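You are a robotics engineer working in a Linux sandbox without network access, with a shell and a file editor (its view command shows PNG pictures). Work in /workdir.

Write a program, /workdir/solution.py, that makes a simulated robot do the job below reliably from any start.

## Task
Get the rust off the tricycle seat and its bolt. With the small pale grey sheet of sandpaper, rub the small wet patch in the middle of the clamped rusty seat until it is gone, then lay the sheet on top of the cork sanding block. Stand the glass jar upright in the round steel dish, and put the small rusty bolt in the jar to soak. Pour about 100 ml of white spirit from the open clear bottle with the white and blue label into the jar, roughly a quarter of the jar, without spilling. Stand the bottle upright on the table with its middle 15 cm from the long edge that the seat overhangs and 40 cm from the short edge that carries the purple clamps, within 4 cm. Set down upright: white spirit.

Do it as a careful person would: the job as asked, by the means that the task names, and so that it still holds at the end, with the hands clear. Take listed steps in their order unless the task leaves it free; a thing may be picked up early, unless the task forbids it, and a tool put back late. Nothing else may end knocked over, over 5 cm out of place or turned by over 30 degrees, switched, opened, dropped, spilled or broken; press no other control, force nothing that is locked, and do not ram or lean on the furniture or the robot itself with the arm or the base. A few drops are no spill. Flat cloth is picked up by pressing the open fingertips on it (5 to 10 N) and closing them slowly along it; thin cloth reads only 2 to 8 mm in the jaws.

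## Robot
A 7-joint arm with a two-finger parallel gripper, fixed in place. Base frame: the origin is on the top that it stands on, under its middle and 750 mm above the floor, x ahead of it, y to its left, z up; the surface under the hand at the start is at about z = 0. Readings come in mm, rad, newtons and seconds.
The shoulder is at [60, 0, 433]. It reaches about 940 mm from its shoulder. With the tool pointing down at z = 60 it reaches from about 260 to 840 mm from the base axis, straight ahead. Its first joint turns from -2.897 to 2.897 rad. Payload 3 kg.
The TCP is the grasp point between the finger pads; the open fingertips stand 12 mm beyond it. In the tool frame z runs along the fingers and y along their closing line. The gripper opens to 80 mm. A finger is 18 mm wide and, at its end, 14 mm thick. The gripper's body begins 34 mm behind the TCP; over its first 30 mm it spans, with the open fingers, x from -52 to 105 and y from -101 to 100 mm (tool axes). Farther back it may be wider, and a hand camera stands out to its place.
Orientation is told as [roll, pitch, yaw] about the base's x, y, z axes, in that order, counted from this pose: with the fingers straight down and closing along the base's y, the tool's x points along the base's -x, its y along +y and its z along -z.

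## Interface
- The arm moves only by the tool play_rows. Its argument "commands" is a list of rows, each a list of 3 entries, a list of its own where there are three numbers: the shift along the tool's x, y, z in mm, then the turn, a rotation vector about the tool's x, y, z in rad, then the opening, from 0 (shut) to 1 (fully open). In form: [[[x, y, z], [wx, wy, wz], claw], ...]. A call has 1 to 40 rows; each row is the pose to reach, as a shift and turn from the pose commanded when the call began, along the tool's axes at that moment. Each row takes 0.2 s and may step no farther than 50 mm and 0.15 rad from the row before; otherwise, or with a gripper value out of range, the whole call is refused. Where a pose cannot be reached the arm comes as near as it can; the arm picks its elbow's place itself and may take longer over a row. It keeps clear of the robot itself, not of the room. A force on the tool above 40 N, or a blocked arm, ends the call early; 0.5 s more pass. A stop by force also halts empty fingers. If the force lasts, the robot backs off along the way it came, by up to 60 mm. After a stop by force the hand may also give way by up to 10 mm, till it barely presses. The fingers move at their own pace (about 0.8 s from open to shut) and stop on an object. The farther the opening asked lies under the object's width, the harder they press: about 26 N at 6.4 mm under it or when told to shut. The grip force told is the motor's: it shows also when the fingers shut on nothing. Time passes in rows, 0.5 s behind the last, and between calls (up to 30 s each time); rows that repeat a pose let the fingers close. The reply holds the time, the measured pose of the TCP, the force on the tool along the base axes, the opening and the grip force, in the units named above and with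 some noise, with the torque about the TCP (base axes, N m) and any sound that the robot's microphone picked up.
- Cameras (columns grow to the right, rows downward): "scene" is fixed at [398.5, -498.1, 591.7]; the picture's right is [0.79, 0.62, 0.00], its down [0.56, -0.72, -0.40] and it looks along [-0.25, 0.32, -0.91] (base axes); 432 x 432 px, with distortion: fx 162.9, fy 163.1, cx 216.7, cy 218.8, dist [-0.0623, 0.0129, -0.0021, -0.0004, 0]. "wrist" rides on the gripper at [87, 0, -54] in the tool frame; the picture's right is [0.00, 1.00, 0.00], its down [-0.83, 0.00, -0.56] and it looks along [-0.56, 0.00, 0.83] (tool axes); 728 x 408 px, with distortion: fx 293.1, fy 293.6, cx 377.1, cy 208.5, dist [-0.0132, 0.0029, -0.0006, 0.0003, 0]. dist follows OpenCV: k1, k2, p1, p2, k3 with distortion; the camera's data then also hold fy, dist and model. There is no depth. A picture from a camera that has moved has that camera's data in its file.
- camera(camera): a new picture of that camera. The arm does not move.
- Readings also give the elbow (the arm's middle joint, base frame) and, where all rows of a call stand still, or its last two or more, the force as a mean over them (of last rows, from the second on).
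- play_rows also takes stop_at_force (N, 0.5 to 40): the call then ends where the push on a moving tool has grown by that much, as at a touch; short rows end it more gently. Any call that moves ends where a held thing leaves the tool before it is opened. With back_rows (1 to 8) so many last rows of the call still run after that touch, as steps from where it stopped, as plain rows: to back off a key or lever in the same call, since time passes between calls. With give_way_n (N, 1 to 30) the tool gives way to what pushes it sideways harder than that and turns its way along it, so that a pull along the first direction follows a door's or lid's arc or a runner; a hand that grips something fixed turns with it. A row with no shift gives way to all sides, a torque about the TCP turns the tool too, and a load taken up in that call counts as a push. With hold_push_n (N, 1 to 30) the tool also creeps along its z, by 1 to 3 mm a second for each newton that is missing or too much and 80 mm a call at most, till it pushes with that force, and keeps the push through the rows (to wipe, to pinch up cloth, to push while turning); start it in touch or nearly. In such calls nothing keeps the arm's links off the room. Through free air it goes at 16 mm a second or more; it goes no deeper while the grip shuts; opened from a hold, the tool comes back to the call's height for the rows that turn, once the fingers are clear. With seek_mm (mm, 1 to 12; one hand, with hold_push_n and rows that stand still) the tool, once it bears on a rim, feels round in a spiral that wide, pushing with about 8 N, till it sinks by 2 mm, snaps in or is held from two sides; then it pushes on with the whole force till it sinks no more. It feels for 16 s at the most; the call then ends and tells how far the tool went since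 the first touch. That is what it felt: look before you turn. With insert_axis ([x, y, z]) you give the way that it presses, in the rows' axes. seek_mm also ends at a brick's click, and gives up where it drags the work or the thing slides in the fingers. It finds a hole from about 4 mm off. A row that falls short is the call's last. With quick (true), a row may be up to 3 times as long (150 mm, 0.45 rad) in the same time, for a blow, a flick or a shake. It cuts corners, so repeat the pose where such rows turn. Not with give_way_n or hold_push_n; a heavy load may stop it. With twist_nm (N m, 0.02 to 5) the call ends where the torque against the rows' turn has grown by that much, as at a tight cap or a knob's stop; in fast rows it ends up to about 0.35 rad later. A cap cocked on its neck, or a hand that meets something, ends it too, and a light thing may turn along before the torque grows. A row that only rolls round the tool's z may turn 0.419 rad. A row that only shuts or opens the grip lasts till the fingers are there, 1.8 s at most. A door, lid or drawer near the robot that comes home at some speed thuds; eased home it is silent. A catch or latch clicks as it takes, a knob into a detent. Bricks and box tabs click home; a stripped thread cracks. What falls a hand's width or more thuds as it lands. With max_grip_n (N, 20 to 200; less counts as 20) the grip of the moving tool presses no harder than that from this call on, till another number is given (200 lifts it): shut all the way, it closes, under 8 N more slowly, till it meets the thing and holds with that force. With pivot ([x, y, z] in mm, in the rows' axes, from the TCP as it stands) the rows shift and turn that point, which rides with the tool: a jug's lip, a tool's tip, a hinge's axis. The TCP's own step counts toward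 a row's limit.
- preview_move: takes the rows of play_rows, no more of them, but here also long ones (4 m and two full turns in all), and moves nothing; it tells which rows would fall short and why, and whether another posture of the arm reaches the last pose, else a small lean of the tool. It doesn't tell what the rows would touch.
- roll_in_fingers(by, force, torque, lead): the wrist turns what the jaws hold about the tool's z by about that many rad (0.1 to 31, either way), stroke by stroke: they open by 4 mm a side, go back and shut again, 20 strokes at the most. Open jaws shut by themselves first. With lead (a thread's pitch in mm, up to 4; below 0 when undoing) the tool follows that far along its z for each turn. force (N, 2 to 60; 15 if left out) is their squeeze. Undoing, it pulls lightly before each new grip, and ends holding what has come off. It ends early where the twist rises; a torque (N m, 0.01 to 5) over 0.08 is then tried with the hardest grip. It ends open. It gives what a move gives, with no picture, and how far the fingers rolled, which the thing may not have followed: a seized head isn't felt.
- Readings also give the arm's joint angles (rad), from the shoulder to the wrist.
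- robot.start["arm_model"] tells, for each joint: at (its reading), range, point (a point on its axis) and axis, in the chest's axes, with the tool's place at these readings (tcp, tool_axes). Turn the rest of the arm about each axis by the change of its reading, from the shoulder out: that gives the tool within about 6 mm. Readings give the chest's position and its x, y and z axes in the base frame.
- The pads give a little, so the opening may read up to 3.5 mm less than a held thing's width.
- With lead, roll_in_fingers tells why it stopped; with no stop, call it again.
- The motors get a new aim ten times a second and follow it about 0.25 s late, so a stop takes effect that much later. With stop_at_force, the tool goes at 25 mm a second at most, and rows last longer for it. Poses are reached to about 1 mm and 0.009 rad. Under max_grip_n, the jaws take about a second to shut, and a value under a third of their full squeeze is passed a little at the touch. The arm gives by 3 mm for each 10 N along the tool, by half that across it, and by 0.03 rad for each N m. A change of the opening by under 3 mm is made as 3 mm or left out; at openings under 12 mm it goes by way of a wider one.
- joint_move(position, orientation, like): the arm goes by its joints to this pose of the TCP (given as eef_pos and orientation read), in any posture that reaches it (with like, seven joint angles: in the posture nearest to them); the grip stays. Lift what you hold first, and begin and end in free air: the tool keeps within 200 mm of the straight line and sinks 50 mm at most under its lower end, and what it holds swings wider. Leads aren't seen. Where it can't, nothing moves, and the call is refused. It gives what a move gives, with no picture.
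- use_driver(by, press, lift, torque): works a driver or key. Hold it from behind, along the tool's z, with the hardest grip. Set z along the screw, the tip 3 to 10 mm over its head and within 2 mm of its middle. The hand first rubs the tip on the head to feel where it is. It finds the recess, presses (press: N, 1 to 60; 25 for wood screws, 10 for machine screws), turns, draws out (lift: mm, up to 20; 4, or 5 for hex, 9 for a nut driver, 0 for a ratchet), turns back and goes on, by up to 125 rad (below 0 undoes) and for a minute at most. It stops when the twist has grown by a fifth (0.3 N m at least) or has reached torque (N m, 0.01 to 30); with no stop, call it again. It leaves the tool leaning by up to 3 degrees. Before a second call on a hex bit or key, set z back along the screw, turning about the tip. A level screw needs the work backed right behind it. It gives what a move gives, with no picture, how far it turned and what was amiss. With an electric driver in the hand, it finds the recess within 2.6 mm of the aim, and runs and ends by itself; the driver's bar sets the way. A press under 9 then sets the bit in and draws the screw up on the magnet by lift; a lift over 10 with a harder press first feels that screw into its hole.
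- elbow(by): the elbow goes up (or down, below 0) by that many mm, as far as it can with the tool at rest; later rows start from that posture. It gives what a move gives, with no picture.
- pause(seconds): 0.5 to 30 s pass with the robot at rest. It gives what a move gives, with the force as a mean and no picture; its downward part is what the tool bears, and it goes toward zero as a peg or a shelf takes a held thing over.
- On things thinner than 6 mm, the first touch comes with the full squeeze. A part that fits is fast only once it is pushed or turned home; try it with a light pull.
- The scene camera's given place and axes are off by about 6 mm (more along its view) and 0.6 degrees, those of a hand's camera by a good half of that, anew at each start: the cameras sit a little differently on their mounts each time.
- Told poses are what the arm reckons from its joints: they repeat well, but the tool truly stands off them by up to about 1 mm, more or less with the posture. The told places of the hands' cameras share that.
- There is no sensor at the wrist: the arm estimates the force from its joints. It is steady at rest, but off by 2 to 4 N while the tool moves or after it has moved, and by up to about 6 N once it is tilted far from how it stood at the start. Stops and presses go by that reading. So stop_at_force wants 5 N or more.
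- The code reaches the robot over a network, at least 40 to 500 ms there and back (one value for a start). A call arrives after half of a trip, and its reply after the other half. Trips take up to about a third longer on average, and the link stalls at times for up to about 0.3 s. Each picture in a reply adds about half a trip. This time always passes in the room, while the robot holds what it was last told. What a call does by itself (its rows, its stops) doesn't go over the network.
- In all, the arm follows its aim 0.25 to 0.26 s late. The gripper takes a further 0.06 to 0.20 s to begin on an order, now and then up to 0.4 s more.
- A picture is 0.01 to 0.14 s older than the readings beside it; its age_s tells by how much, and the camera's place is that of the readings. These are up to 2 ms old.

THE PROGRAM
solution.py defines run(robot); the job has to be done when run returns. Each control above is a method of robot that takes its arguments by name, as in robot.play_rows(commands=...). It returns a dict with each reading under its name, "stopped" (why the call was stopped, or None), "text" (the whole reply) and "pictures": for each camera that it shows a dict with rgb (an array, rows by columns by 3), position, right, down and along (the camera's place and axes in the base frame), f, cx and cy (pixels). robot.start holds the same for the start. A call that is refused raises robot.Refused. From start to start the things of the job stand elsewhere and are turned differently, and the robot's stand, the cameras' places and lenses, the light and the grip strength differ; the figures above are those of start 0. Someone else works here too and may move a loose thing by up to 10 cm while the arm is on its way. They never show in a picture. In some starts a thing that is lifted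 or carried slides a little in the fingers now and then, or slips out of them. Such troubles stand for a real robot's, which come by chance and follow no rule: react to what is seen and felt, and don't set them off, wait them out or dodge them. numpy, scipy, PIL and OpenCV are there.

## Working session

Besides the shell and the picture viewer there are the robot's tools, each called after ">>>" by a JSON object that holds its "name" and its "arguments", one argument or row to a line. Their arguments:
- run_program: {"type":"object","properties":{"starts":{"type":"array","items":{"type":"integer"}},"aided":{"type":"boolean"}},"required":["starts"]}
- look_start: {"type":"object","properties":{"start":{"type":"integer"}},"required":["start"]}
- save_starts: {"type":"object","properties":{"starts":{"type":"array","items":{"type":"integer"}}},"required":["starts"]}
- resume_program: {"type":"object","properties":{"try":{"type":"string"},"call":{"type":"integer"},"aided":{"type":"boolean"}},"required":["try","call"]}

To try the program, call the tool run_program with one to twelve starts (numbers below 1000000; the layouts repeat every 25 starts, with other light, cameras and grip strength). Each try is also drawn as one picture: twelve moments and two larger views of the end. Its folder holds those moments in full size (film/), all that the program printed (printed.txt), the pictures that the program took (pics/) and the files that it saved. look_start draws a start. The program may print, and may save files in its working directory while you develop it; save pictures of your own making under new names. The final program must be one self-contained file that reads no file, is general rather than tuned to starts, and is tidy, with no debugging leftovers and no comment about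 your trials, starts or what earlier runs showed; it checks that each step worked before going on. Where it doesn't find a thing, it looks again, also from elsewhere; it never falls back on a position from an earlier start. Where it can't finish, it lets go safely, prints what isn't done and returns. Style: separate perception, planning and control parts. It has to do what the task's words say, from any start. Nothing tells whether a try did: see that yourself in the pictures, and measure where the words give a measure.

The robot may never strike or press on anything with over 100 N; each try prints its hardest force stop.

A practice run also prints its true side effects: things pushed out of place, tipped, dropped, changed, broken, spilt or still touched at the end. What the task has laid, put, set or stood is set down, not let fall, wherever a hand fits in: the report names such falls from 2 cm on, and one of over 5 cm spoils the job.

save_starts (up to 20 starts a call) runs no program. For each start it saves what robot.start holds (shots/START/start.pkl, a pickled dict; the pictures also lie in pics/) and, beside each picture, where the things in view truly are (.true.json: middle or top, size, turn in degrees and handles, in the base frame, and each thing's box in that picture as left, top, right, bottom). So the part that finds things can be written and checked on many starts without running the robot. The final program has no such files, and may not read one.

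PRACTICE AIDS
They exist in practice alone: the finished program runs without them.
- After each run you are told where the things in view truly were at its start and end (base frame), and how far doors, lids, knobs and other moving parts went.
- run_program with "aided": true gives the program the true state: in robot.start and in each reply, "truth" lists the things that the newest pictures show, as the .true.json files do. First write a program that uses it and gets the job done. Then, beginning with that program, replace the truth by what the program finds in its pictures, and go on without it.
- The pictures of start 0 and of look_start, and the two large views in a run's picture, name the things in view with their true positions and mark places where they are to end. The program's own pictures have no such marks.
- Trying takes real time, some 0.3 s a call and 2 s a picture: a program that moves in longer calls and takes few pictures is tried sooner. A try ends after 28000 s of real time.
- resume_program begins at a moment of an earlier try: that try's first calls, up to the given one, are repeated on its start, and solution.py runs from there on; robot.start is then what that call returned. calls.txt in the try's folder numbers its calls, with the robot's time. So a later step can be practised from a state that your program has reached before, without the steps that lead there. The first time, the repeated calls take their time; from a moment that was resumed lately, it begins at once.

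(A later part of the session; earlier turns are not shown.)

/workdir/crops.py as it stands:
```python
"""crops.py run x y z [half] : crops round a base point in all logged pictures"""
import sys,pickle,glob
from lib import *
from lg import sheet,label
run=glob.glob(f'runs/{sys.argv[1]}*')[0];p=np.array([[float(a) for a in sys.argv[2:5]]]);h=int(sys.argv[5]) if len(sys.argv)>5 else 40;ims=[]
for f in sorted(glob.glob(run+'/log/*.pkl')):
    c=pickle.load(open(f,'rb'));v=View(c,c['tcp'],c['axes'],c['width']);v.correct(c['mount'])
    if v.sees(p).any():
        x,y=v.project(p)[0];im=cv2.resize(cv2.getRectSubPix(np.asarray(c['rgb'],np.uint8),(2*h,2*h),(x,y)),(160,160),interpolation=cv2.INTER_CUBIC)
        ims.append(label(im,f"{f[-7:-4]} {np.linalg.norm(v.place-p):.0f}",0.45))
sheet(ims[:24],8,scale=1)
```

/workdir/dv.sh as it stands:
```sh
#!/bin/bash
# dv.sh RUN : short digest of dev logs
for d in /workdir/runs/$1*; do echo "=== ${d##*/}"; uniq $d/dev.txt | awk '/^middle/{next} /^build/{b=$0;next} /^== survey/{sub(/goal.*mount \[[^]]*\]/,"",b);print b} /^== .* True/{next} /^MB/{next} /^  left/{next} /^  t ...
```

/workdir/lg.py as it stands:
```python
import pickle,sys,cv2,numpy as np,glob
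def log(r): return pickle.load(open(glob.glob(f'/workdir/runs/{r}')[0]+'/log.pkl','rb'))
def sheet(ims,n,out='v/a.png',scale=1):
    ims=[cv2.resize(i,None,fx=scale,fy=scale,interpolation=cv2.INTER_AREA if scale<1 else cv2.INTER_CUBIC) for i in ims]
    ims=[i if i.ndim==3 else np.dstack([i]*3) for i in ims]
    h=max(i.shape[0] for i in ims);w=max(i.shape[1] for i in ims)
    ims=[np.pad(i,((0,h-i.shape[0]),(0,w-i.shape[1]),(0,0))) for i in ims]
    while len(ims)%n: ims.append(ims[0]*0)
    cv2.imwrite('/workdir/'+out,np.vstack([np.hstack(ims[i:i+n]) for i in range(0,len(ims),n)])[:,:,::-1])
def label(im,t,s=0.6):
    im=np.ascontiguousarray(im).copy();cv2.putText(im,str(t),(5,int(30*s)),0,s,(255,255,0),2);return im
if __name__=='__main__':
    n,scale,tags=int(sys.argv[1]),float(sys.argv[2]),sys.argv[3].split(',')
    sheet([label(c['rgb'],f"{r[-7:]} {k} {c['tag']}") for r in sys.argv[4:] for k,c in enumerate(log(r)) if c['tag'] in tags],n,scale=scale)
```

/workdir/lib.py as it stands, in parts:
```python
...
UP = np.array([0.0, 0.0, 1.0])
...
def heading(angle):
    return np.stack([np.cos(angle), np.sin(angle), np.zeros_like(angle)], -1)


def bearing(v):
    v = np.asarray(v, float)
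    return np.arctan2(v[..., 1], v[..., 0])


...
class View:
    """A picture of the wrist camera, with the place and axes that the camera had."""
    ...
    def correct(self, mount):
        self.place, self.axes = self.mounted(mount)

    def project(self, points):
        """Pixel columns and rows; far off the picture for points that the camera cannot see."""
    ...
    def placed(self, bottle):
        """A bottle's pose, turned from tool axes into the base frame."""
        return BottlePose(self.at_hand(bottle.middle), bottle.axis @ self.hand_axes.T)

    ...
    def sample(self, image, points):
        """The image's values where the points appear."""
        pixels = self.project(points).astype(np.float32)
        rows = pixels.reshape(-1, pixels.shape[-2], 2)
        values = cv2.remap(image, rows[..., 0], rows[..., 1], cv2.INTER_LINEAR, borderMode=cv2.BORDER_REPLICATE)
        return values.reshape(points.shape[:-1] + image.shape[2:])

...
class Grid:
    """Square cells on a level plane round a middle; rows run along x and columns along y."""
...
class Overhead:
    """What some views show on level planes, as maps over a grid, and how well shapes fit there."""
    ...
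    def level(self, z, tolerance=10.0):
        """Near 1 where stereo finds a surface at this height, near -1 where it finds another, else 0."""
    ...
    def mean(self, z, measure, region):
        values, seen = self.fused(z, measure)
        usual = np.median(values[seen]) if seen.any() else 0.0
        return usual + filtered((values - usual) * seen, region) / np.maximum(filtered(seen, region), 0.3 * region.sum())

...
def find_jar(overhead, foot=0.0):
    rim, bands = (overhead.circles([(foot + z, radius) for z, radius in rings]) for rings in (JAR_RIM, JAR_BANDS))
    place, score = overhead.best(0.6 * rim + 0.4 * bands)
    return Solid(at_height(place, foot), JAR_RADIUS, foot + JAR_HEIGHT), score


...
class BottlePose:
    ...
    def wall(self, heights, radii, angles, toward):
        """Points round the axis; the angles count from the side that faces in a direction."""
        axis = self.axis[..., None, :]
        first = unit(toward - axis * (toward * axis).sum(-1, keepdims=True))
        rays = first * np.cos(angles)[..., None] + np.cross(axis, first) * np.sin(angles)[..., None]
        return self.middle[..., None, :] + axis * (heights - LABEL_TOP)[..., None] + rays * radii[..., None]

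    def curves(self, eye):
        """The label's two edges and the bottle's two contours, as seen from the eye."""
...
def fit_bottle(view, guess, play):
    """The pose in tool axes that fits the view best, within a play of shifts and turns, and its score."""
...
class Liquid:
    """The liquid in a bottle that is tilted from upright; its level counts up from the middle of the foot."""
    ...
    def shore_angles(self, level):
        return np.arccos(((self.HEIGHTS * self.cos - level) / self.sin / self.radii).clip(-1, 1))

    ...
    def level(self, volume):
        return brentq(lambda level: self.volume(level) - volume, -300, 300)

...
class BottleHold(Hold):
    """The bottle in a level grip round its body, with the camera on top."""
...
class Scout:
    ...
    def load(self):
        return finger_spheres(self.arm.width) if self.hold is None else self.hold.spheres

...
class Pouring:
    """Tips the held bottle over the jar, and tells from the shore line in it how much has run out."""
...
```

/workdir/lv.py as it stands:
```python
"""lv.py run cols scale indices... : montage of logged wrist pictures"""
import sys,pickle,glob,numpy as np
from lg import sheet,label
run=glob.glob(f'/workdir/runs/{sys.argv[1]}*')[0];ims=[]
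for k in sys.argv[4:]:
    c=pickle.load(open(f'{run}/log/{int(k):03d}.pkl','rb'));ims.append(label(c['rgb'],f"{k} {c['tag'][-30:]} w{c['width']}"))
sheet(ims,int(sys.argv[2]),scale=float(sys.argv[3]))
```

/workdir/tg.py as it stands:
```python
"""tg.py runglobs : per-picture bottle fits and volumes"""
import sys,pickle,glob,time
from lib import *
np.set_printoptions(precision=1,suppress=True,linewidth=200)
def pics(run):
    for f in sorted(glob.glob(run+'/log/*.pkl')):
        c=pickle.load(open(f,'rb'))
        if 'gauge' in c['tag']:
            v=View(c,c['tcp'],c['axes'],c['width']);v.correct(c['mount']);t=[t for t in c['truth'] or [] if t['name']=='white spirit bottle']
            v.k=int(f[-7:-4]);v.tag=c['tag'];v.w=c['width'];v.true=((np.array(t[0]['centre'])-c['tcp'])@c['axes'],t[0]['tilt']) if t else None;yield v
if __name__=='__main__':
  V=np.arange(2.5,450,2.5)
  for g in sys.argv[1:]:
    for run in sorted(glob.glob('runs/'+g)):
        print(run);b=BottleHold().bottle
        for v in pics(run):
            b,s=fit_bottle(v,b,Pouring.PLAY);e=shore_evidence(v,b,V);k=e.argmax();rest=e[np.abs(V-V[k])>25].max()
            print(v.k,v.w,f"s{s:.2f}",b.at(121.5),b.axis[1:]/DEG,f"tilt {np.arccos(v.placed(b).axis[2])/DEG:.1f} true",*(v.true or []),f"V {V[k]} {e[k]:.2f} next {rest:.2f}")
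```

>>> {"name": "run_program", "arguments": {
  "starts": [104,112,121,102,123],
  "aided": true
}}

```text
start 104: the program ran to its end; ended at 519 s after 178 calls; force stops 0; side effects: none; picture: runs/043_start104/film.png
truly, at the start (base frame, mm): sandpaper middle [219.0, 318.0, 1.0], its own corners [[173.0, 324.0, 0.0], [245.0, 280.0, 0.0], [265.0, 312.0, 0.0], [194.0, 357.0, 0.0]], 100% lying open; sanding block middle [505.0, 350.0, 15.0], turned -40.0 degrees; glass jar middle [59.0, 293.0, 50.0], turned 114.0 degrees; steel parts dish middle [249.0, -7.0, 21.0], turned -148.0 degrees; rusty bolt middle [268.0, 339.0, 15.0], turned -3.0 degrees; white spirit bottle middle [368.0, 373.0, 122.0], turned 39.0 degrees; work table top [530.0, 7.0, 0.0], turned -45.0 degrees; side bar clamp middle [86.0, 574.0, -112.0], turned -32.0 degrees; tricycle seat middle [243.0, 597.0, 8.0], turned -45.0 degrees; side clamp release lever middle [53.0, 594.0, -40.0], turned to -0.0 degrees (shut 0.0, open 12.0)
truly, at the end (base frame, mm): sandpaper middle [502.0, 356.0, 33.0], its own corners [[465.0, 364.0, 32.0], [517.0, 319.0, 30.0], [541.0, 348.0, 33.0], [491.0, 392.0, 32.0]], 94% lying open; sanding block middle [503.0, 351.0, 15.0], turned -40.0 degrees; glass jar middle [265.0, -6.0, 64.0], turned 30.0 degrees; steel parts dish middle [249.0, -7.0, 21.0], turned -148.0 degrees; white spirit bottle middle [380.0, 326.0, 122.0], turned -29.0 degrees; work table top [530.0, 7.0, 0.0], turned -45.0 degrees; cordless drill reversing slider middle [447.0, 24.0, 158.0], slid to 0.0 (shut 0.0, open 6.0); cordless drill middle [458.0, 9.0, 146.0], turned -45.0 degrees; cordless drill trigger middle [462.0, 5.0, 154.0], slid to -0.0 (shut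 0.0, open 9.0); battery pack middle [438.0, 28.0, 28.0], turned -45.0 degrees; cordless drill gear slider middle [451.0, 16.0, 238.0], slid to 0.0 (shut 0.0, open 14.0); cotton rag middle [268.0, -298.0, 4.0], its own corners [[240.0, -188.0, 12.0], [379.0, -273.0, 3.0], [301.0, -409.0, 3.0], [158.0, -322.0, 3.0]], 100% lying open; wire brush middle [436.0, -193.0, 20.0], turned -45.0 degrees; flat screwdriver middle [477.0, -159.0, 15.0], turned 137.0 degrees; cordless drill wire brush middle [560.0, -93.0, 202.0], turned to 0.0 degrees (shut 0.0, open 360.0); wing nut middle [592.0, 52.0, 28.0], turned -45.0 degrees
truly, parts that move: side clamp release lever turns from 0 (shut) to 12 (open) degrees: -0 at the start, -0 to -0 on the way, -0 at the end; cordless drill gear slider slides from 0 (shut) to 14 (open) mm: 0 at the start, 0 to 0 on the way, 0 at the end; lamp head turns from -30 (shut) to 30 (open) degrees: 0 at the start, 0 to 0 on the way, 0 at the end; lamp button slides from 0 (shut) to 4 (open) mm: -0 at the start, -0 to -0 on the way, -0 at the end; cordless drill wire brush turns from 0 (shut) to 360 (open) degrees: 0 at the start, 0 to 0 on the way, 0 at the end; corner clamp release lever turns from 0 (shut) to 12 (open) degrees: -0 at the start, -0 to -0 on the way, -0 at the end; side clamp jaw slides from 0 (shut) to 195 (open) mm: 45.6 at the start, 45.6 to 45.6 on the way, 45.6 at the end; corner clamp jaw slides from 0 (shut) to 195 (open) mm: 45.6 at the start, 45.6 to 45.6 on the way, 45.6 at the end
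The job is done.

start 112: the program ran to its end; ended at 940 s after 340 calls; force stops 0; side effects: white spirit tipped; picture: runs/043_start112/film.png
truly, at the start (base frame, mm): sandpaper middle [380.0, 70.0, 1.0], its own corners [[352.0, 107.0, 0.0], [371.0, 25.0, 0.0], [408.0, 33.0, 0.0], [389.0, 115.0, 0.0]], 100% lying open; sanding block middle [470.0, 56.0, 15.0], turned 13.0 degrees; glass jar middle [107.0, 275.0, 50.0], turned -153.0 degrees; steel parts dish middle [168.0, -203.0, 21.0], turned -82.0 degrees; white spirit bottle middle [498.0, -163.0, 122.0], turned -175.0 degrees; work table top [380.0, -370.0, 0.0], turned -90.0 degrees; lamp head middle [515.0, -291.0, 218.0], turned to 0.0 degrees (shut -30.0, open 30.0); lamp button middle [516.0, -274.0, 145.0], slid to -0.0 (shut 0.0, open 4.0); cordless drill middle [330.0, -318.0, 146.0], turned -90.0 degrees; work lamp middle [515.0, -298.0, 142.0], turned 88.0 degrees; grey primer can cap middle [588.0, -405.0, 186.0], turned -80.0 degrees; cordless drill wire brush middle [330.0, -463.0, 202.0], turned to 0.0 degrees (shut 0.0, open 360.0); red paint can cap middle [592.0, -490.0, 186.0], turned -105.0 degrees; battery pack middle [515.0, -298.0, 28.0], turned 88.0 degrees; grey primer spray can middle [588.0, -405.0, 90.0], turned -80.0 degrees; battery pack middle [330.0, -290.0, 28.0], turned -90.0 degrees
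truly, at the end (base frame, mm): sandpaper middle [470.0, 51.0, 35.0], its own corners [[439.0, 24.0, 39.0], [512.0, 43.0, 37.0], [502.0, 79.0, 37.0], [430.0, 61.0, 37.0]], 100% lying open; sanding block middle [469.0, 56.0, 15.0], turned 13.0 degrees; glass jar middle [178.0, -217.0, 64.0], turned 98.0 degrees; steel parts dish middle [168.0, -203.0, 21.0], turned -82.0 degrees; white spirit bottle middle [179.0, -313.0, 53.0], turned -77.0 degrees; work table top [380.0, -370.0, 0.0], turned -90.0 degrees; cordless drill middle [330.0, -318.0, 146.0], turned -90.0 degrees; cordless drill reversing slider middle [333.0, -299.0, 158.0], slid to 0.0 (shut 0.0, open 6.0); cordless drill trigger middle [330.0, -323.0, 154.0], slid to -0.0 (shut 0.0, open 9.0); battery pack middle [330.0, -290.0, 28.0], turned -90.0 degrees; wire brush middle [173.0, -441.0, 19.0], turned -94.0 degrees; flat screwdriver middle [225.0, -450.0, 15.0], turned 92.0 degrees; cotton rag middle [-21.0, -400.0, 4.0], its own corners [[36.0, -303.0, 12.0], [75.0, -462.0, 3.0], [-77.0, -502.0, 3.0], [-116.0, -340.0, 3.0]], 100% lying open; cordless drill wire brush middle [330.0, -463.0, 202.0], turned to -0.0 degrees (shut 0.0, open 360.0); work lamp middle [515.0, -298.0, 142.0], turned 88.0 degrees; tricycle step plate middle [455.0, -450.0, 14.0], turned -90.0 degrees
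truly, parts that move: lamp head turns from -30 (shut) to 30 (open) degrees: 0 at the start, 0 to 0 on the way, 0 at the end; lamp button slides from 0 (shut) to 4 (open) mm: -0 at the start, -0 to -0 on the way, -0 at the end; cordless drill wire brush turns from 0 (shut) to 360 (open) degrees: 0 at the start, 0 to 0 on the way, -0 at the end; cordless drill gear slider slides from 0 (shut) to 14 (open) mm: 0 at the start, 0 to 0 on the way, 0 at the end; cordless drill reversing slider slides from 0 (shut) to 6 (open) mm: 0 at the start, 0 to 0 on the way, 0 at the end; cordless drill trigger slides from 0 (shut) to 9 (open) mm: -0 at the start, -0 to -0 on the way, -0 at the end; side clamp release lever turns from 0 (shut) to 12 (open) degrees: -0 at the start, -0 to -0 on the way, -0 at the end; corner clamp release lever turns from 0 (shut) to 12 (open) degrees: -0 at the start, -0 to -0 on the way, -0 at the end
Trouble: there is no clear way for the arm
Trouble: there is no clear way for the arm
Trouble: there is no clear way for the arm
Trouble: there is no clear way for the arm
Trouble: there is no clear way for the arm
Not done: standing the bottle at its place

start 121: the program ran to its end; ended at 627 s after 229 calls; force stops 0; side effects: none; picture: runs/043_start121/film.png
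truly, at the start (base frame, mm): sandpaper middle [361.0, 177.0, 1.0], its own corners [[315.0, 183.0, 0.0], [386.0, 138.0, 0.0], [406.0, 171.0, 0.0], [335.0, 215.0, 0.0]], 100% lying open; sanding block middle [445.0, 265.0, 15.0], turned 137.0 degrees; glass jar middle [302.0, 101.0, 50.0], turned -144.0 degrees; steel parts dish middle [358.0, -168.0, 21.0], turned 118.0 degrees; white spirit bottle middle [649.0, 147.0, 122.0], turned 171.0 degrees; work table top [672.0, -134.0, 0.0], turned -45.0 degrees; tricycle seat middle [385.0, 455.0, 8.0], turned -45.0 degrees; side bar clamp middle [228.0, 433.0, -112.0], turned -32.0 degrees; corner bar clamp middle [339.0, 552.0, -112.0], turned -43.0 degrees
truly, at the end (base frame, mm): sandpaper middle [429.0, 280.0, 33.0], its own corners [[394.0, 286.0, 30.0], [436.0, 247.0, 30.0], [463.0, 274.0, 33.0], [418.0, 315.0, 30.0]], 85% lying open; sanding block middle [443.0, 266.0, 15.0], turned 137.0 degrees; glass jar middle [359.0, -166.0, 64.0], turned -143.0 degrees; steel parts dish middle [358.0, -168.0, 21.0], turned 118.0 degrees; white spirit bottle middle [530.0, 178.0, 122.0], turned 134.0 degrees; work table top [672.0, -134.0, 0.0], turned -45.0 degrees; cotton rag middle [410.0, -439.0, 4.0], its own corners [[381.0, -330.0, 12.0], [521.0, -415.0, 3.0], [442.0, -550.0, 3.0], [300.0, -463.0, 3.0]], 100% lying open; cordless drill reversing slider middle [588.0, -117.0, 158.0], slid to 0.0 (shut 0.0, open 6.0); cordless drill middle [599.0, -133.0, 146.0], turned -45.0 degrees; battery pack middle [580.0, -113.0, 28.0], turned -45.0 degrees; cordless drill gear slider middle [593.0, -126.0, 238.0], slid to 0.0 (shut 0.0, open 14.0); wire brush middle [578.0, -334.0, 20.0], turned -45.0 degrees; flat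 screwdriver middle [619.0, -301.0, 15.0], turned 137.0 degrees; cordless drill wire brush middle [702.0, -235.0, 202.0], turned to 0.0 degrees (shut 0.0, open 360.0); work lamp middle [716.0, 12.0, 142.0], turned 133.0 degrees; lamp head middle [712.0, 17.0, 218.0], turned to 0.0 degrees (shut -30.0, open 30.0)
truly, parts that move: cordless drill gear slider slides from 0 (shut) to 14 (open) mm: 0 at the start, 0 to 0 on the way, 0 at the end; cordless drill reversing slider slides from 0 (shut) to 6 (open) mm: 0 at the start, 0 to 0 on the way, 0 at the end; lamp head turns from -30 (shut) to 30 (open) degrees: 0 at the start, 0 to 0 on the way, 0 at the end; lamp button slides from 0 (shut) to 4 (open) mm: -0 at the start, -0 to -0 on the way, -0 at the end; cordless drill wire brush turns from 0 (shut) to 360 (open) degrees: 0 at the start, 0 to 0 on the way, 0 at the end; corner clamp jaw slides from 0 (shut) to 195 (open) mm: 45.6 at the start, 45.6 to 45.6 on the way, 45.6 at the end; side clamp jaw slides from 0 (shut) to 195 (open) mm: 45.6 at the start, 45.6 to 45.6 on the way, 45.6 at the end; corner clamp release lever turns from 0 (shut) to 12 (open) degrees: -0 at the start, -0 to -0 on the way, -0 at the end
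The job is done.

start 102: the program ran to its end; ended at 589 s after 196 calls; force stops 0; side effects: none; picture: runs/043_start102/film.png
truly, at the start (base frame, mm): sandpaper middle [380.0, 470.0, 1.0], its own corners [[352.0, 507.0, 0.0], [371.0, 425.0, 0.0], [408.0, 433.0, 0.0], [389.0, 515.0, 0.0]], 100% lying open; sanding block middle [504.0, 465.0, 15.0], turned -16.0 degrees; glass jar middle [148.0, 621.0, 50.0], turned 83.0 degrees; steel parts dish middle [132.0, 373.0, 21.0], turned -69.0 degrees; white spirit bottle middle [472.0, 312.0, 122.0], turned 32.0 degrees; work table top [380.0, 30.0, 0.0], turned -90.0 degrees; lamp head middle [515.0, 109.0, 218.0], turned to 0.0 degrees (shut -30.0, open 30.0); cordless drill gear slider middle [330.0, 92.0, 238.0], slid to 0.0 (shut 0.0, open 14.0); lamp button middle [516.0, 126.0, 145.0], slid to -0.0 (shut 0.0, open 4.0); cordless drill middle [330.0, 82.0, 146.0], turned -90.0 degrees; work lamp middle [515.0, 102.0, 142.0], turned 88.0 degrees; battery pack middle [330.0, 110.0, 28.0], turned -90.0 degrees; battery pack middle [515.0, 102.0, 28.0], turned 88.0 degrees; grey primer can cap middle [588.0, -5.0, 186.0], turned -80.0 degrees; cordless drill wire brush middle [330.0, -63.0, 202.0], turned to 0.0 degrees (shut 0.0, open 360.0)
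truly, at the end (base frame, mm): sandpaper middle [507.0, 462.0, 33.0], its own corners [[545.0, 470.0, 30.0], [481.0, 490.0, 34.0], [471.0, 453.0, 34.0], [534.0, 433.0, 31.0]], 90% lying open; sanding block middle [504.0, 465.0, 15.0], turned -16.0 degrees; glass jar middle [125.0, 375.0, 64.0], turned 34.0 degrees; steel parts dish middle [132.0, 373.0, 21.0], turned -69.0 degrees; white spirit bottle middle [500.0, 350.0, 122.0], turned 32.0 degrees; cordless drill reversing slider middle [333.0, 101.0, 158.0], slid to 0.0 (shut 0.0, open 6.0); battery pack middle [330.0, 110.0, 28.0], turned -90.0 degrees; cordless drill middle [330.0, 82.0, 146.0], turned -90.0 degrees; cordless drill gear slider middle [330.0, 92.0, 238.0], slid to 0.0 (shut 0.0, open 14.0)
truly, parts that move: lamp head turns from -30 (shut) to 30 (open) degrees: 0 at the start, 0 to 0 on the way, 0 at the end; cordless drill gear slider slides from 0 (shut) to 14 (open) mm: 0 at the start, 0 to 0 on the way, 0 at the end; lamp button slides from 0 (shut) to 4 (open) mm: -0 at the start, -0 to -0 on the way, -0 at the end; cordless drill wire brush turns from 0 (shut) to 360 (open) degrees: 0 at the start, 0 to 0 on the way, 0 at the end; cordless drill reversing slider slides from 0 (shut) to 6 (open) mm: 0 at the start, 0 to 0 on the way, 0 at the end; side clamp release lever turns from 0 (shut) to 12 (open) degrees: -0 at the start, -0 to -0 on the way, -0 at the end; side clamp jaw slides from 0 (shut) to 195 (open) mm: 45.6 at the start, 45.6 to 45.6 on the way, 45.6 at the end; corner clamp release lever turns from 0 (shut) to 12 (open) degrees: -0 at the start, -0 to -0 on the way, -0 at the end
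The job is done.

start 123: the program ran to its end; ended at 585 s after 205 calls; force stops 0; side effects: none; picture: runs/043_start123/film.png
truly, at the start (base frame, mm): sandpaper middle [389.0, -148.0, 1.0], its own corners [[395.0, -103.0, 0.0], [351.0, -174.0, 0.0], [383.0, -194.0, 0.0], [427.0, -123.0, 0.0]], 100% lying open; sanding block middle [494.0, -297.0, 15.0], turned 137.0 degrees; glass jar middle [366.0, -18.0, 50.0], turned -140.0 degrees; steel parts dish middle [202.0, -137.0, 21.0], turned -40.0 degrees; rusty bolt middle [418.0, -98.0, 15.0], turned -127.0 degrees; white spirit bottle middle [265.0, -322.0, 122.0], turned 136.0 degrees; work table top [78.0, -460.0, 0.0], turned -135.0 degrees; lamp head middle [229.0, -500.0, 218.0], turned to 0.0 degrees (shut -30.0, open 30.0); cordless drill gear slider middle [86.0, -380.0, 238.0], slid to 0.0 (shut 0.0, open 14.0); work lamp middle [224.0, -504.0, 142.0], turned 43.0 degrees; cordless drill middle [80.0, -387.0, 146.0], turned -135.0 degrees; grey primer can cap middle [200.0, -631.0, 186.0], turned -125.0 degrees; battery pack middle [224.0, -504.0, 28.0], turned 43.0 degrees; grey primer spray can middle [200.0, -631.0, 90.0], turned -125.0 degrees; battery pack middle [99.0, -368.0, 28.0], turned -135.0 degrees; red paint can cap middle [143.0, -694.0, 186.0], turned -150.0 degrees
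truly, at the end (base frame, mm): sandpaper middle [493.0, -300.0, 34.0], its own corners [[529.0, -292.0, 38.0], [480.0, -266.0, 32.0], [451.0, -290.0, 38.0], [522.0, -327.0, 37.0]], 91% lying open; sanding block middle [493.0, -297.0, 15.0], turned 137.0 degrees; glass jar middle [213.0, -147.0, 64.0], turned -122.0 degrees; steel parts dish middle [202.0, -137.0, 21.0], turned -40.0 degrees; white spirit bottle middle [387.0, -320.0, 122.0], turned 173.0 degrees; work table top [78.0, -460.0, 0.0], turned -135.0 degrees; cordless drill middle [80.0, -387.0, 146.0], turned -135.0 degrees; battery pack middle [99.0, -368.0, 28.0], turned -135.0 degrees; cordless drill gear slider middle [86.0, -380.0, 238.0], slid to 0.0 (shut 0.0, open 14.0); work lamp middle [224.0, -504.0, 142.0], turned 43.0 degrees; lamp head middle [229.0, -500.0, 218.0], turned to 0.0 degrees (shut -30.0, open 30.0); battery pack middle [224.0, -504.0, 28.0], turned 43.0 degrees; wing nut middle [122.0, -521.0, 28.0], turned -135.0 degrees; cordless drill wire brush middle [-23.0, -490.0, 202.0], turned to 0.0 degrees (shut 0.0, open 360.0); flat screwdriver middle [-88.0, -407.0, 15.0], turned 47.0 degrees; tricycle step plate middle [74.0, -569.0, 14.0], turned -135.0 degrees
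truly, parts that move: lamp head turns from -30 (shut) to 30 (open) degrees: 0 at the start, 0 to 0 on the way, 0 at the end; cordless drill gear slider slides from 0 (shut) to 14 (open) mm: 0 at the start, 0 to 0 on the way, 0 at the end; lamp button slides from 0 (shut) to 4 (open) mm: -0 at the start, -0 to -0 on the way, -0 at the end; cordless drill reversing slider slides from 0 (shut) to 6 (open) mm: 0 at the start, 0 to 0 on the way, 0 at the end; cordless drill trigger slides from 0 (shut) to 9 (open) mm: -0 at the start, -0 to -0 on the way, -0 at the end; cordless drill wire brush turns from 0 (shut) to 360 (open) degrees: 0 at the start, 0 to 0 on the way, 0 at the end; corner clamp jaw slides from 0 (shut) to 195 (open) mm: 45.6 at the start, 45.6 to 45.6 on the way, 45.6 at the end; corner clamp release lever turns from 0 (shut) to 12 (open) degrees: -0 at the start, -0 to -0 on the way, -0 at the end
Trouble: it found no way there; nothing moved
The job is done.
```

```bash
cd /workdir
./dv.sh 043 | grep -v "patch\|held sheet\|held jar\|held bolt" | head -120
```

```text
=== 043_start102
build True 69s [0.53, 0.85, 0.51, 1.2, 0.8, 0.94] ['0.9', '1.9', '2.7', '2.7', '1.6', '2.0'] 
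#28 rest 0.54 [-617.2 238.9]
#29 rest 0.49 [-619.5 238.3]
#31 look sheet [-428.6 134.2 30. ] [0.38, 1.09, 0.14] err 8.0
held bottle w 69.6 grip 21.3 t 462.2
#43 gauge [142.5, 1.02] [22.1 0.2 9.9] [0.3 0.1] w 69.6 tilt 88.0 true([22.4, 0.3, 8. ]), 88)
#46 gauge [82.5, 1.23] [22.5 -0.3 9.8] [0.4 0.3] w 69.6 tilt 85.4 true([22.7, 0.5, 8.4]), 86)
#49 gauge [45.0, 1.05] [22.2 0. 9.6] [0.5 0.3] w 69.6 tilt 85.8 true([22.6, 0.2, 8.7]), 86)
=== 043_start104
build True 69s [0.58, 0.83, 0.53, 1.06, 0.76, 0.92] ['1.2', '1.0', '1.0', '1.3', '1.8', '0.3'] 
#28 rest 0.35 [-626.8 232.8]
#30 look sheet [-274. 225.5 30. ] [0.58, 1.05] err 7.4
 plan approach way3 mark -0.93 lean -28 3s
held bottle w 70.6 grip 23.6 t 426.8
 plan pour way1 mark -0.19 lean 90 2s
#42 gauge [145.0, 0.54] [16.5 -2.2 14.1] [ 3.2 -4. ] w 70.6 tilt 88.0 true([21.7, -0.5, 9. ]), 88)
#45 gauge [45.0, 0.56] [18.1 -1.3 12.9] [ 2.8 -3.6] w 70.4 tilt 85.3 true([20.8, -0.7, 9.3]), 85)
 choose raised NoWay('there is no clear way for the arm') in look_from/go
=== 043_start112
build True 70s [0.55, 0.81, 0.43, 1.15, 0.81, 0.93] ['0.6', '0.6', '2.2', '3.0', '2.5', '2.3'] 
#28 rest 0.37 [-616.6 242.5]
#29 look block [-418.9 89.1 0. ] [1.56] err 7.2
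 plan approach way3 mark -0.07 lean -28 2s
held bottle w 70.6 grip 20.7 t 449.8
 SHORT 8 0.04 pour/gauge/tip/move/follow 24 [] [-1.13, 0.53, -0.44, 2.42, 0.59, 1.89, -0.05] [-0.99, 0.87, -0.71, 2.43, 0.51, 1.81, 0.85] [-1.01, 0.88
#42 gauge [132.5, 0.77] [20.2 0.1 9.6] [0.4 7.6] w 69.7 tilt 88.0 true([23.4, 0.7, 8.6]), 88)
#45 gauge [72.5, 0.97] [19.7 -0.3 9.9] [0.6 7.4] w 69.5 tilt 86.0 true([22.6, -0. , 8.9]), 86)
#48 gauge [40.0, 0.75] [19.4 -0. 10.3] [0.5 7.4] w 69.3 tilt 86.5 true([22. , 0.5, 8.7]), 87)
#51 gauge [27.5, 0.65] [19.6 0.5 10.2] [0.3 7.5] w 69.3 tilt 86.8 true([22.7, 0.8, 8.6]), 87)
 choose raised NoWay('there is no clear way for the arm') in stand_bottle/go
 choose raised NoWay('there is no clear way for the arm') in stand_bottle/go
#52 look bottle None [0.41] 
#53 look bottle None [0.27] 
#66 look bottle None [0.24, 0.33] 
#67 look bottle [ 142.3 -153.5 0. ] [0.18, 0.47] err 204.9
 choose raised NoWay('there is no clear way for the arm') in stand_bottle/pick/approach/go
 pick raised NoWay('there is no clear way for the arm') in stand_bottle
#68 look bottle None [0.38] 
 plan look_from way1 mark -0.01 lean 14 1s
#69 look bottle None [0.37] 
#82 look bottle None [0.29, 0.34] 
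#83 look bottle None [0.21, 0.26] 
#84 look bottle None [0.21, 0.26] 
#85 look bottle None [0.19, 0.28] 
#86 look bottle None [0.16, 0.36] 
 choose raised NoWay('there is no clear way for the arm') in stand_bottle/pick/approach/go
 pick raised NoWay('there is no clear way for the arm') in stand_bottle
#87 look bottle None [0.37] 
 plan look_from way1 mark -0.01 lean 14 1s
#88 look bottle None [0.37] 
#101 look bottle None [0.23, 0.31] 
#102 look bottle None [0.2, 0.29] 
#103 look bottle None [0.2, 0.25] 
#104 look bottle None [0.17, 0.24] 
#105 look bottle None [0.16, 0.27] 
 choose raised NoWay('there is no clear way for the arm') in stand_bottle/pick/approach/go
 pick raised NoWay('there is no clear way for the arm') in stand_bottle
== stand_bottle False t 923.5
 choose raised NoWay('there is no clear way for the arm') in look_from/go
=== 043_start121
build True 67s [0.58, 0.84, 0.54, 0.95, 0.75, 0.68] ['0.9', '2.8', '0.7', '0.9', '1.4', '438.2'] {'bolt'}
#26 look bolt None [0.54] 
#27 look bolt None [0.64] 
#43 rest 0.51 [-617.8 240.9]
#44 rest 0.48 [-615.2 242. ]
#46 look sheet [-456.5 122.6 30. ] [0.49, 0.99, 0.19] err 8.4
held bottle w 71.1 grip 22.9 t 511.8
#58 gauge [145.0, 0.92] [20.2 0.4 7.5] [ 0.7 -0.5] w 70.3 tilt 88.0 true([21.6, -0.1, 7.8]), 88)
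#61 gauge [90.0, 1.07] [19.9 0.4 8.6] [0.2 0.2] w 69.9 tilt 85.3 true([20.9, 0.5, 8. ]), 85)
#64 gauge [47.5, 0.8] [19.8 0.4 8.9] [0.5 0.3] w 69.9 tilt 85.7 true([21.3, 0.5, 7.5]), 85)
 touch 4.7 w 69.5
=== 043_start123
build True 71s [0.45, 0.78, 0.5, 1.18, 0.78, 0.94] ['1.0', '0.9', '2.8', '4.6', '3.1', '2.4'] 
 plan approach way4 J mark -0.38 lean 0 17s
#28 rest 0.41 [-607.8 249.3]
#29 look block [-403.3 178.8 0. ] [1.55] err 5.6
#30 look sheet [-395.3 188.6 30. ] [0.57, 0.97, 0.14] err 13.1
 plan approach way5 mark -0.35 lean -35 3s
held bottle w 71.7 grip 21.5 t 446.1
#42 gauge [145.0, 0.73] [16.5 -0.2 10.8] [ 0. -2.9] w 71.7 tilt 88.0 true([20.5, 0.2, 7.5]), 88)
#45 gauge [77.5, 0.89] [16.1 -0.2 11.2] [-0. -3.] w 71.4 tilt 85.3 true([20.4, 0.2, 7.6]), 86)
#48 gauge [52.5, 0.78] [16.7 -0.4 11.1] [ 0.1 -3.1] w 71.4 tilt 85.7 true([20.6, 1. , 6.7]), 86)
#51 gauge [42.5, 0.69] [16.1 -0.4 11.3] [-0.1 -3.2] w 71.4 tilt 85.9 true([19.9, 0.5, 7.6]), 86)
 choose raised NoWay('there is no clear way for the arm') in look_from/go
```

```bash
cd /workdir; export OMP_NUM_THREADS=1 OPENBLAS_NUM_THREADS=1; python nw.py runs/043_start112/noway.pkl 0 | cut -c1-190; python lv.py 043_start112 2 0.7 51 52;cp v/a.png v/b.png; python - <<'E'
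import pickle,glob,numpy as np
from lg import sheet,label
ims=[]
for r in ('102','104','121','123'):
    fs=sorted(glob.glob(f'/workdir/runs/043_start{r}/log/*.pkl'))
    for f in fs[-3:]:
        c=pickle.load(open(f,'rb'))
        ims.append(label(c['rgb'][60:360,190:560],f"{r} {f[-7:-4]}"))
sheet(ims,4,scale=1)
E
```

```text
here [ 144.5  -226.9   236.5     1.05    1.57    3.14] [-1.16  0.55 -0.45  2.37  0.57  1.92 -0.05] rate [0.71]
way 0 lean 97 feasible routes [15, 18, 19, 20, 21, 22] best 1.39
     transit 21 360 1 -0.19 leg1 5/6 miss 0 ease 2.75 clear 0 Clutter [-0.95, 0.45, -0.24, 2.0, 0.24, 2.3, 0.05]
     transit 22 360 1 -0.2 leg1 6/7 miss 0 ease 2.73 clear -0 Clutter [-0.94, 0.46, -0.22, 1.99, 0.2, 2.3, 0.03]
     transit 20 360 0 -0.24 leg1 6/6 miss 0 ease 2.72 clear -1 Clutter [-0.92, 0.46, -0.2, 1.98, 0.2, 2.31, 0.04]
```

View /workdir/v/b.png

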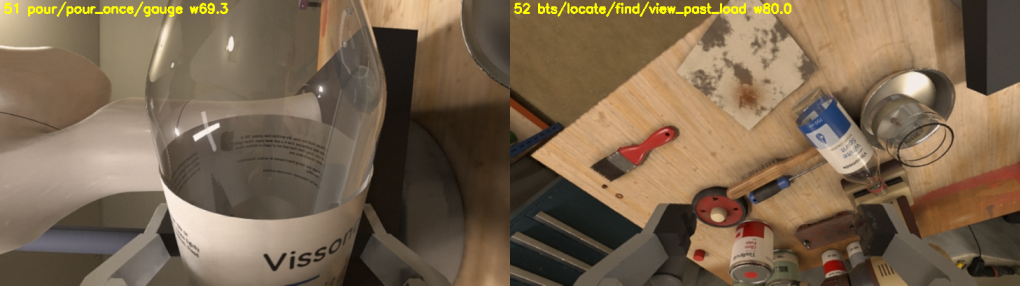

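View /workdir/v/a.png

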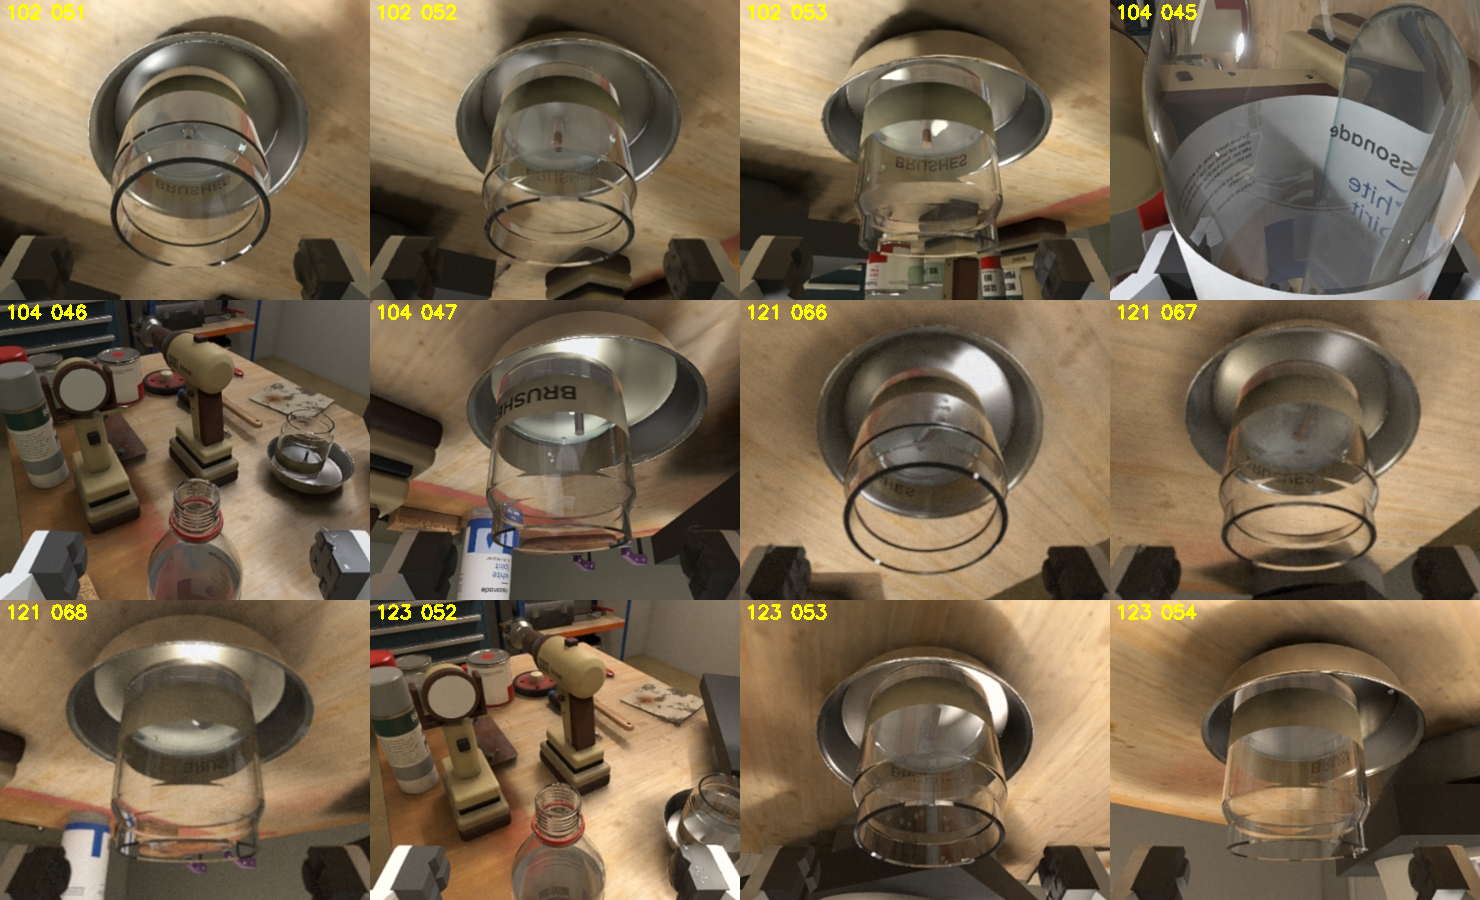

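```bash
cd /workdir; export OMP_NUM_THREADS=1 OPENBLAS_NUM_THREADS=1; cat > jl.py <<'E'
"""jl.py run:idx ... : the jar's inner wall, unrolled (angle across, height up), and edge evidence by height"""
import sys,pickle,glob
from lib import *
from lg import sheet,label
ims=[]
for a in sys.argv[1:]:
    r,k=a.split(':');c=pickle.load(open(glob.glob(f'runs/{r}*')[0]+f'/log/{int(k):03d}.pkl','rb'));v=View(c,c['tcp'],c['axes'],c['width']);v.correct(c['mount'])
    t=[t for t in c['truth'] if t['name']=='glass jar'][0];o=Overhead([v],Grid(t['centre'],15,0.5));jar,s=find_jar(o,14.)
    b=bearing(jar.place-v.place);A=b+np.linspace(-np.pi,np.pi,360);Z=np.arange(60,-0.1,-0.25)
    P=jar.place+heading(A)[None]*40+UP*Z[:,None,None];im=v.sample(v.rgb,P);im=np.clip((im-im.mean())*1.8+128,0,255).astype(np.uint8).copy()
    for z in (10,20,30,40): im[int((60-z)*4),:12]=(255,255,0);im[int((60-z)*4),-12:]=(255,255,0)
    ims.append(label(im,a[-7:],0.4))
sheet(ims,4,scale=1)
E
python jl.py 043_start102:51 043_start102:52 043_start102:53 043_start104:47 043_start121:66 043_start121:67 043_start121:68 043_start123:53 043_start123:54
```

```text
(no output)
```

View /workdir/v/a.png

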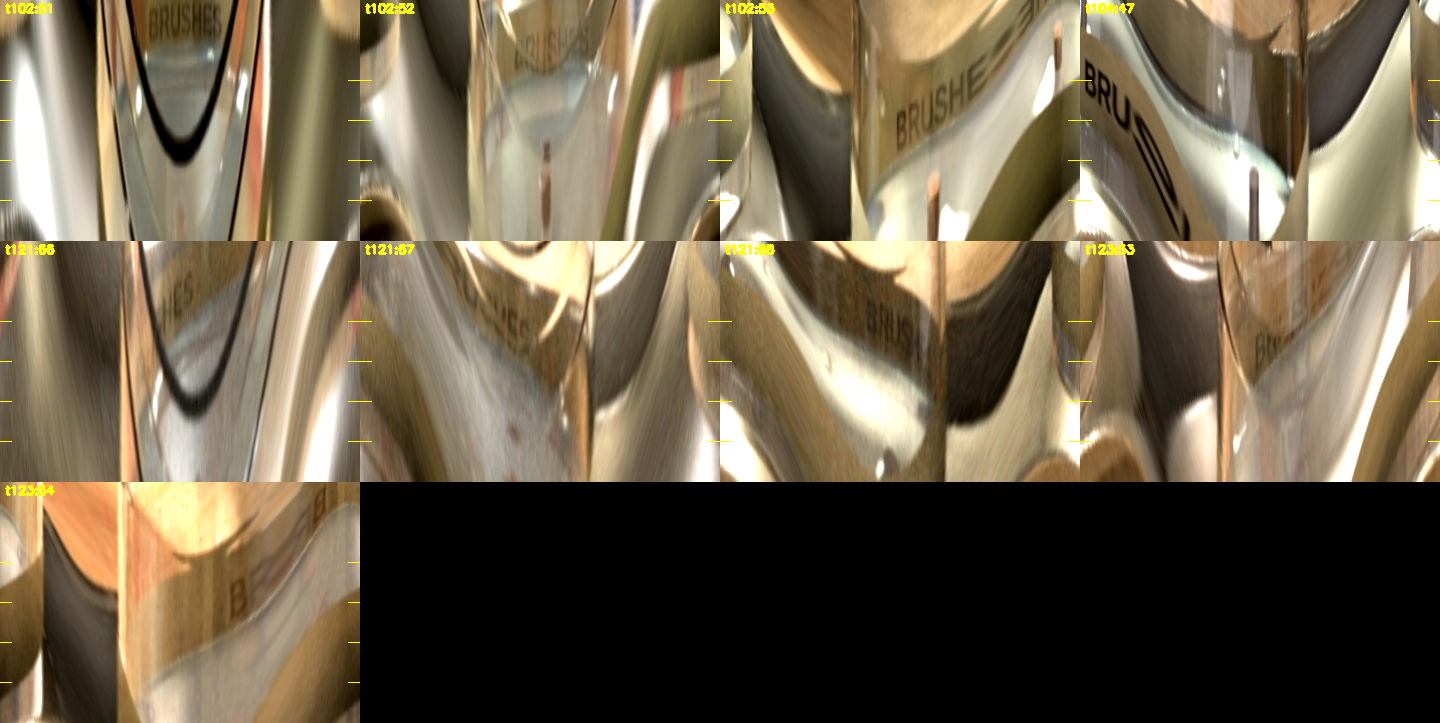

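```bash
cd /workdir; export OMP_NUM_THREADS=1 OPENBLAS_NUM_THREADS=1; sed -i "s/o=Overhead(\[v\],Grid(t\['centre'\],15,0.5));jar,s=find_jar(o,14.)/o=Overhead([v],Grid(t['centre'],70,0.5));o.allowed=np.linalg.norm(o.grid.xy-t['centre'][:2],axis=2)<6;jar,s=find_jar(o,14.)/; s/np.linspace(-np.pi,np.pi,360)/np.linspace(-1.5,1.5,360)/" jl.py; python jl.py 043_start102:51 043_start102:52 043_start102:53 043_start104:47 043_start121:66 043_start121:67 043_start121:68 043_start123:54
```

```text
(no output)
```

View /workdir/v/a.png

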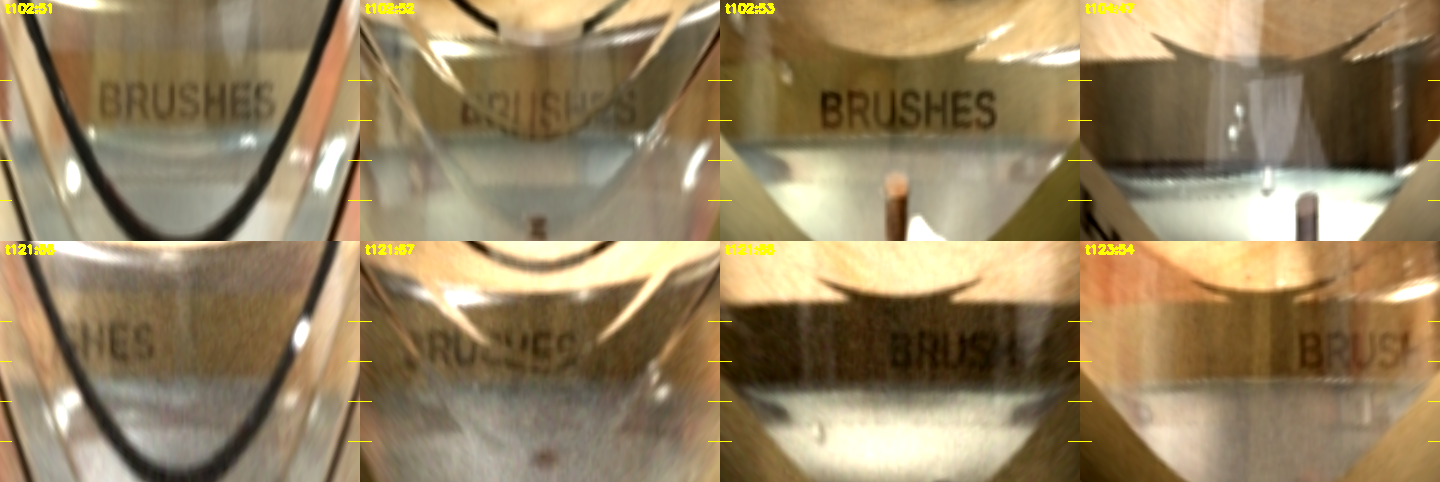

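```bash
cd /workdir; export OMP_NUM_THREADS=1 OPENBLAS_NUM_THREADS=1
python tg.py 043_start104; cat > tgv.py <<'E'
"""tgv.py run cols idx:vol ... overlay of fit and shore"""
from tg import *
from lg import sheet,label
want={int(a.split(':')[0]):[float(x) for x in a.split(':')[1:]] for a in sys.argv[3:]};b=BottleHold().bottle;ims=[]
for v in pics(glob.glob('runs/'+sys.argv[1])[0]):
    b,s=fit_bottle(v,b,Pouring.PLAY)
    if v.k in want:
        im=v.rgb.astype(np.uint8).copy();B=v.placed(b);L=Liquid(np.arccos(B.axis[2]))
        for p in v.project(B.curves(v.place)).reshape(-1,2)[::2]: cv2.circle(im,tuple(p.astype(int)),1,(0,255,0),-1)
        for vol,col in zip(want[v.k],[(255,0,0),(255,255,0)]):
            a=L.shore_angles(L.level(vol))
            for sd in (1,-1):
                for p in v.project(B.wall(L.HEIGHTS,L.radii,sd*a,-UP))[a>0][::5]: cv2.circle(im,tuple(p.astype(int)),1,col,-1)
        ims.append(label(im[:,150:600],str(v.k)))
sheet(ims,int(sys.argv[2]),scale=1)
E
python tgv.py 043_start104 3 42:145 43:45:85 45:45:85
```

```text
runs/043_start104
39 70.6 s1.47 [20.  -0.  10.6] [ 0.9 -1.4] tilt 75.9 true [21.2 -0.2  9.5] 76 V 130.0 0.63 next 0.51
40 70.6 s1.47 [19.3 -0.3 11.2] [ 1.9 -1.9] tilt 82.6 true [21.5 -0.6  9.5] 82 V 150.0 0.60 next 0.53
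41 70.6 s1.45 [17.4 -1.5 13. ] [ 2.7 -3.1] tilt 86.9 true [21.2 -0.8  9.4] 86 V 95.0 0.58 next 0.55
42 70.6 s1.44 [16.5 -2.2 14.1] [ 3.2 -4. ] tilt 88.7 true [21.7 -0.5  9. ] 88 V 145.0 0.65 next 0.63
43 70.4 s1.39 [15.3 -2.7 15.5] [ 3.7 -4.9] tilt 94.7 true [21.1  0.1  9.4] 94 V 45.0 0.65 next 0.46
44 70.4 s1.48 [17.4 -1.6 13.5] [ 3.3 -3.5] tilt 90.3 true [20.6 -0.3  9.4] 89 V 42.5 0.62 next 0.62
45 70.4 s1.44 [18.1 -1.3 12.9] [ 2.8 -3.6] tilt 85.8 true [20.8 -0.7  9.3] 85 V 412.5 0.61 next 0.57
```

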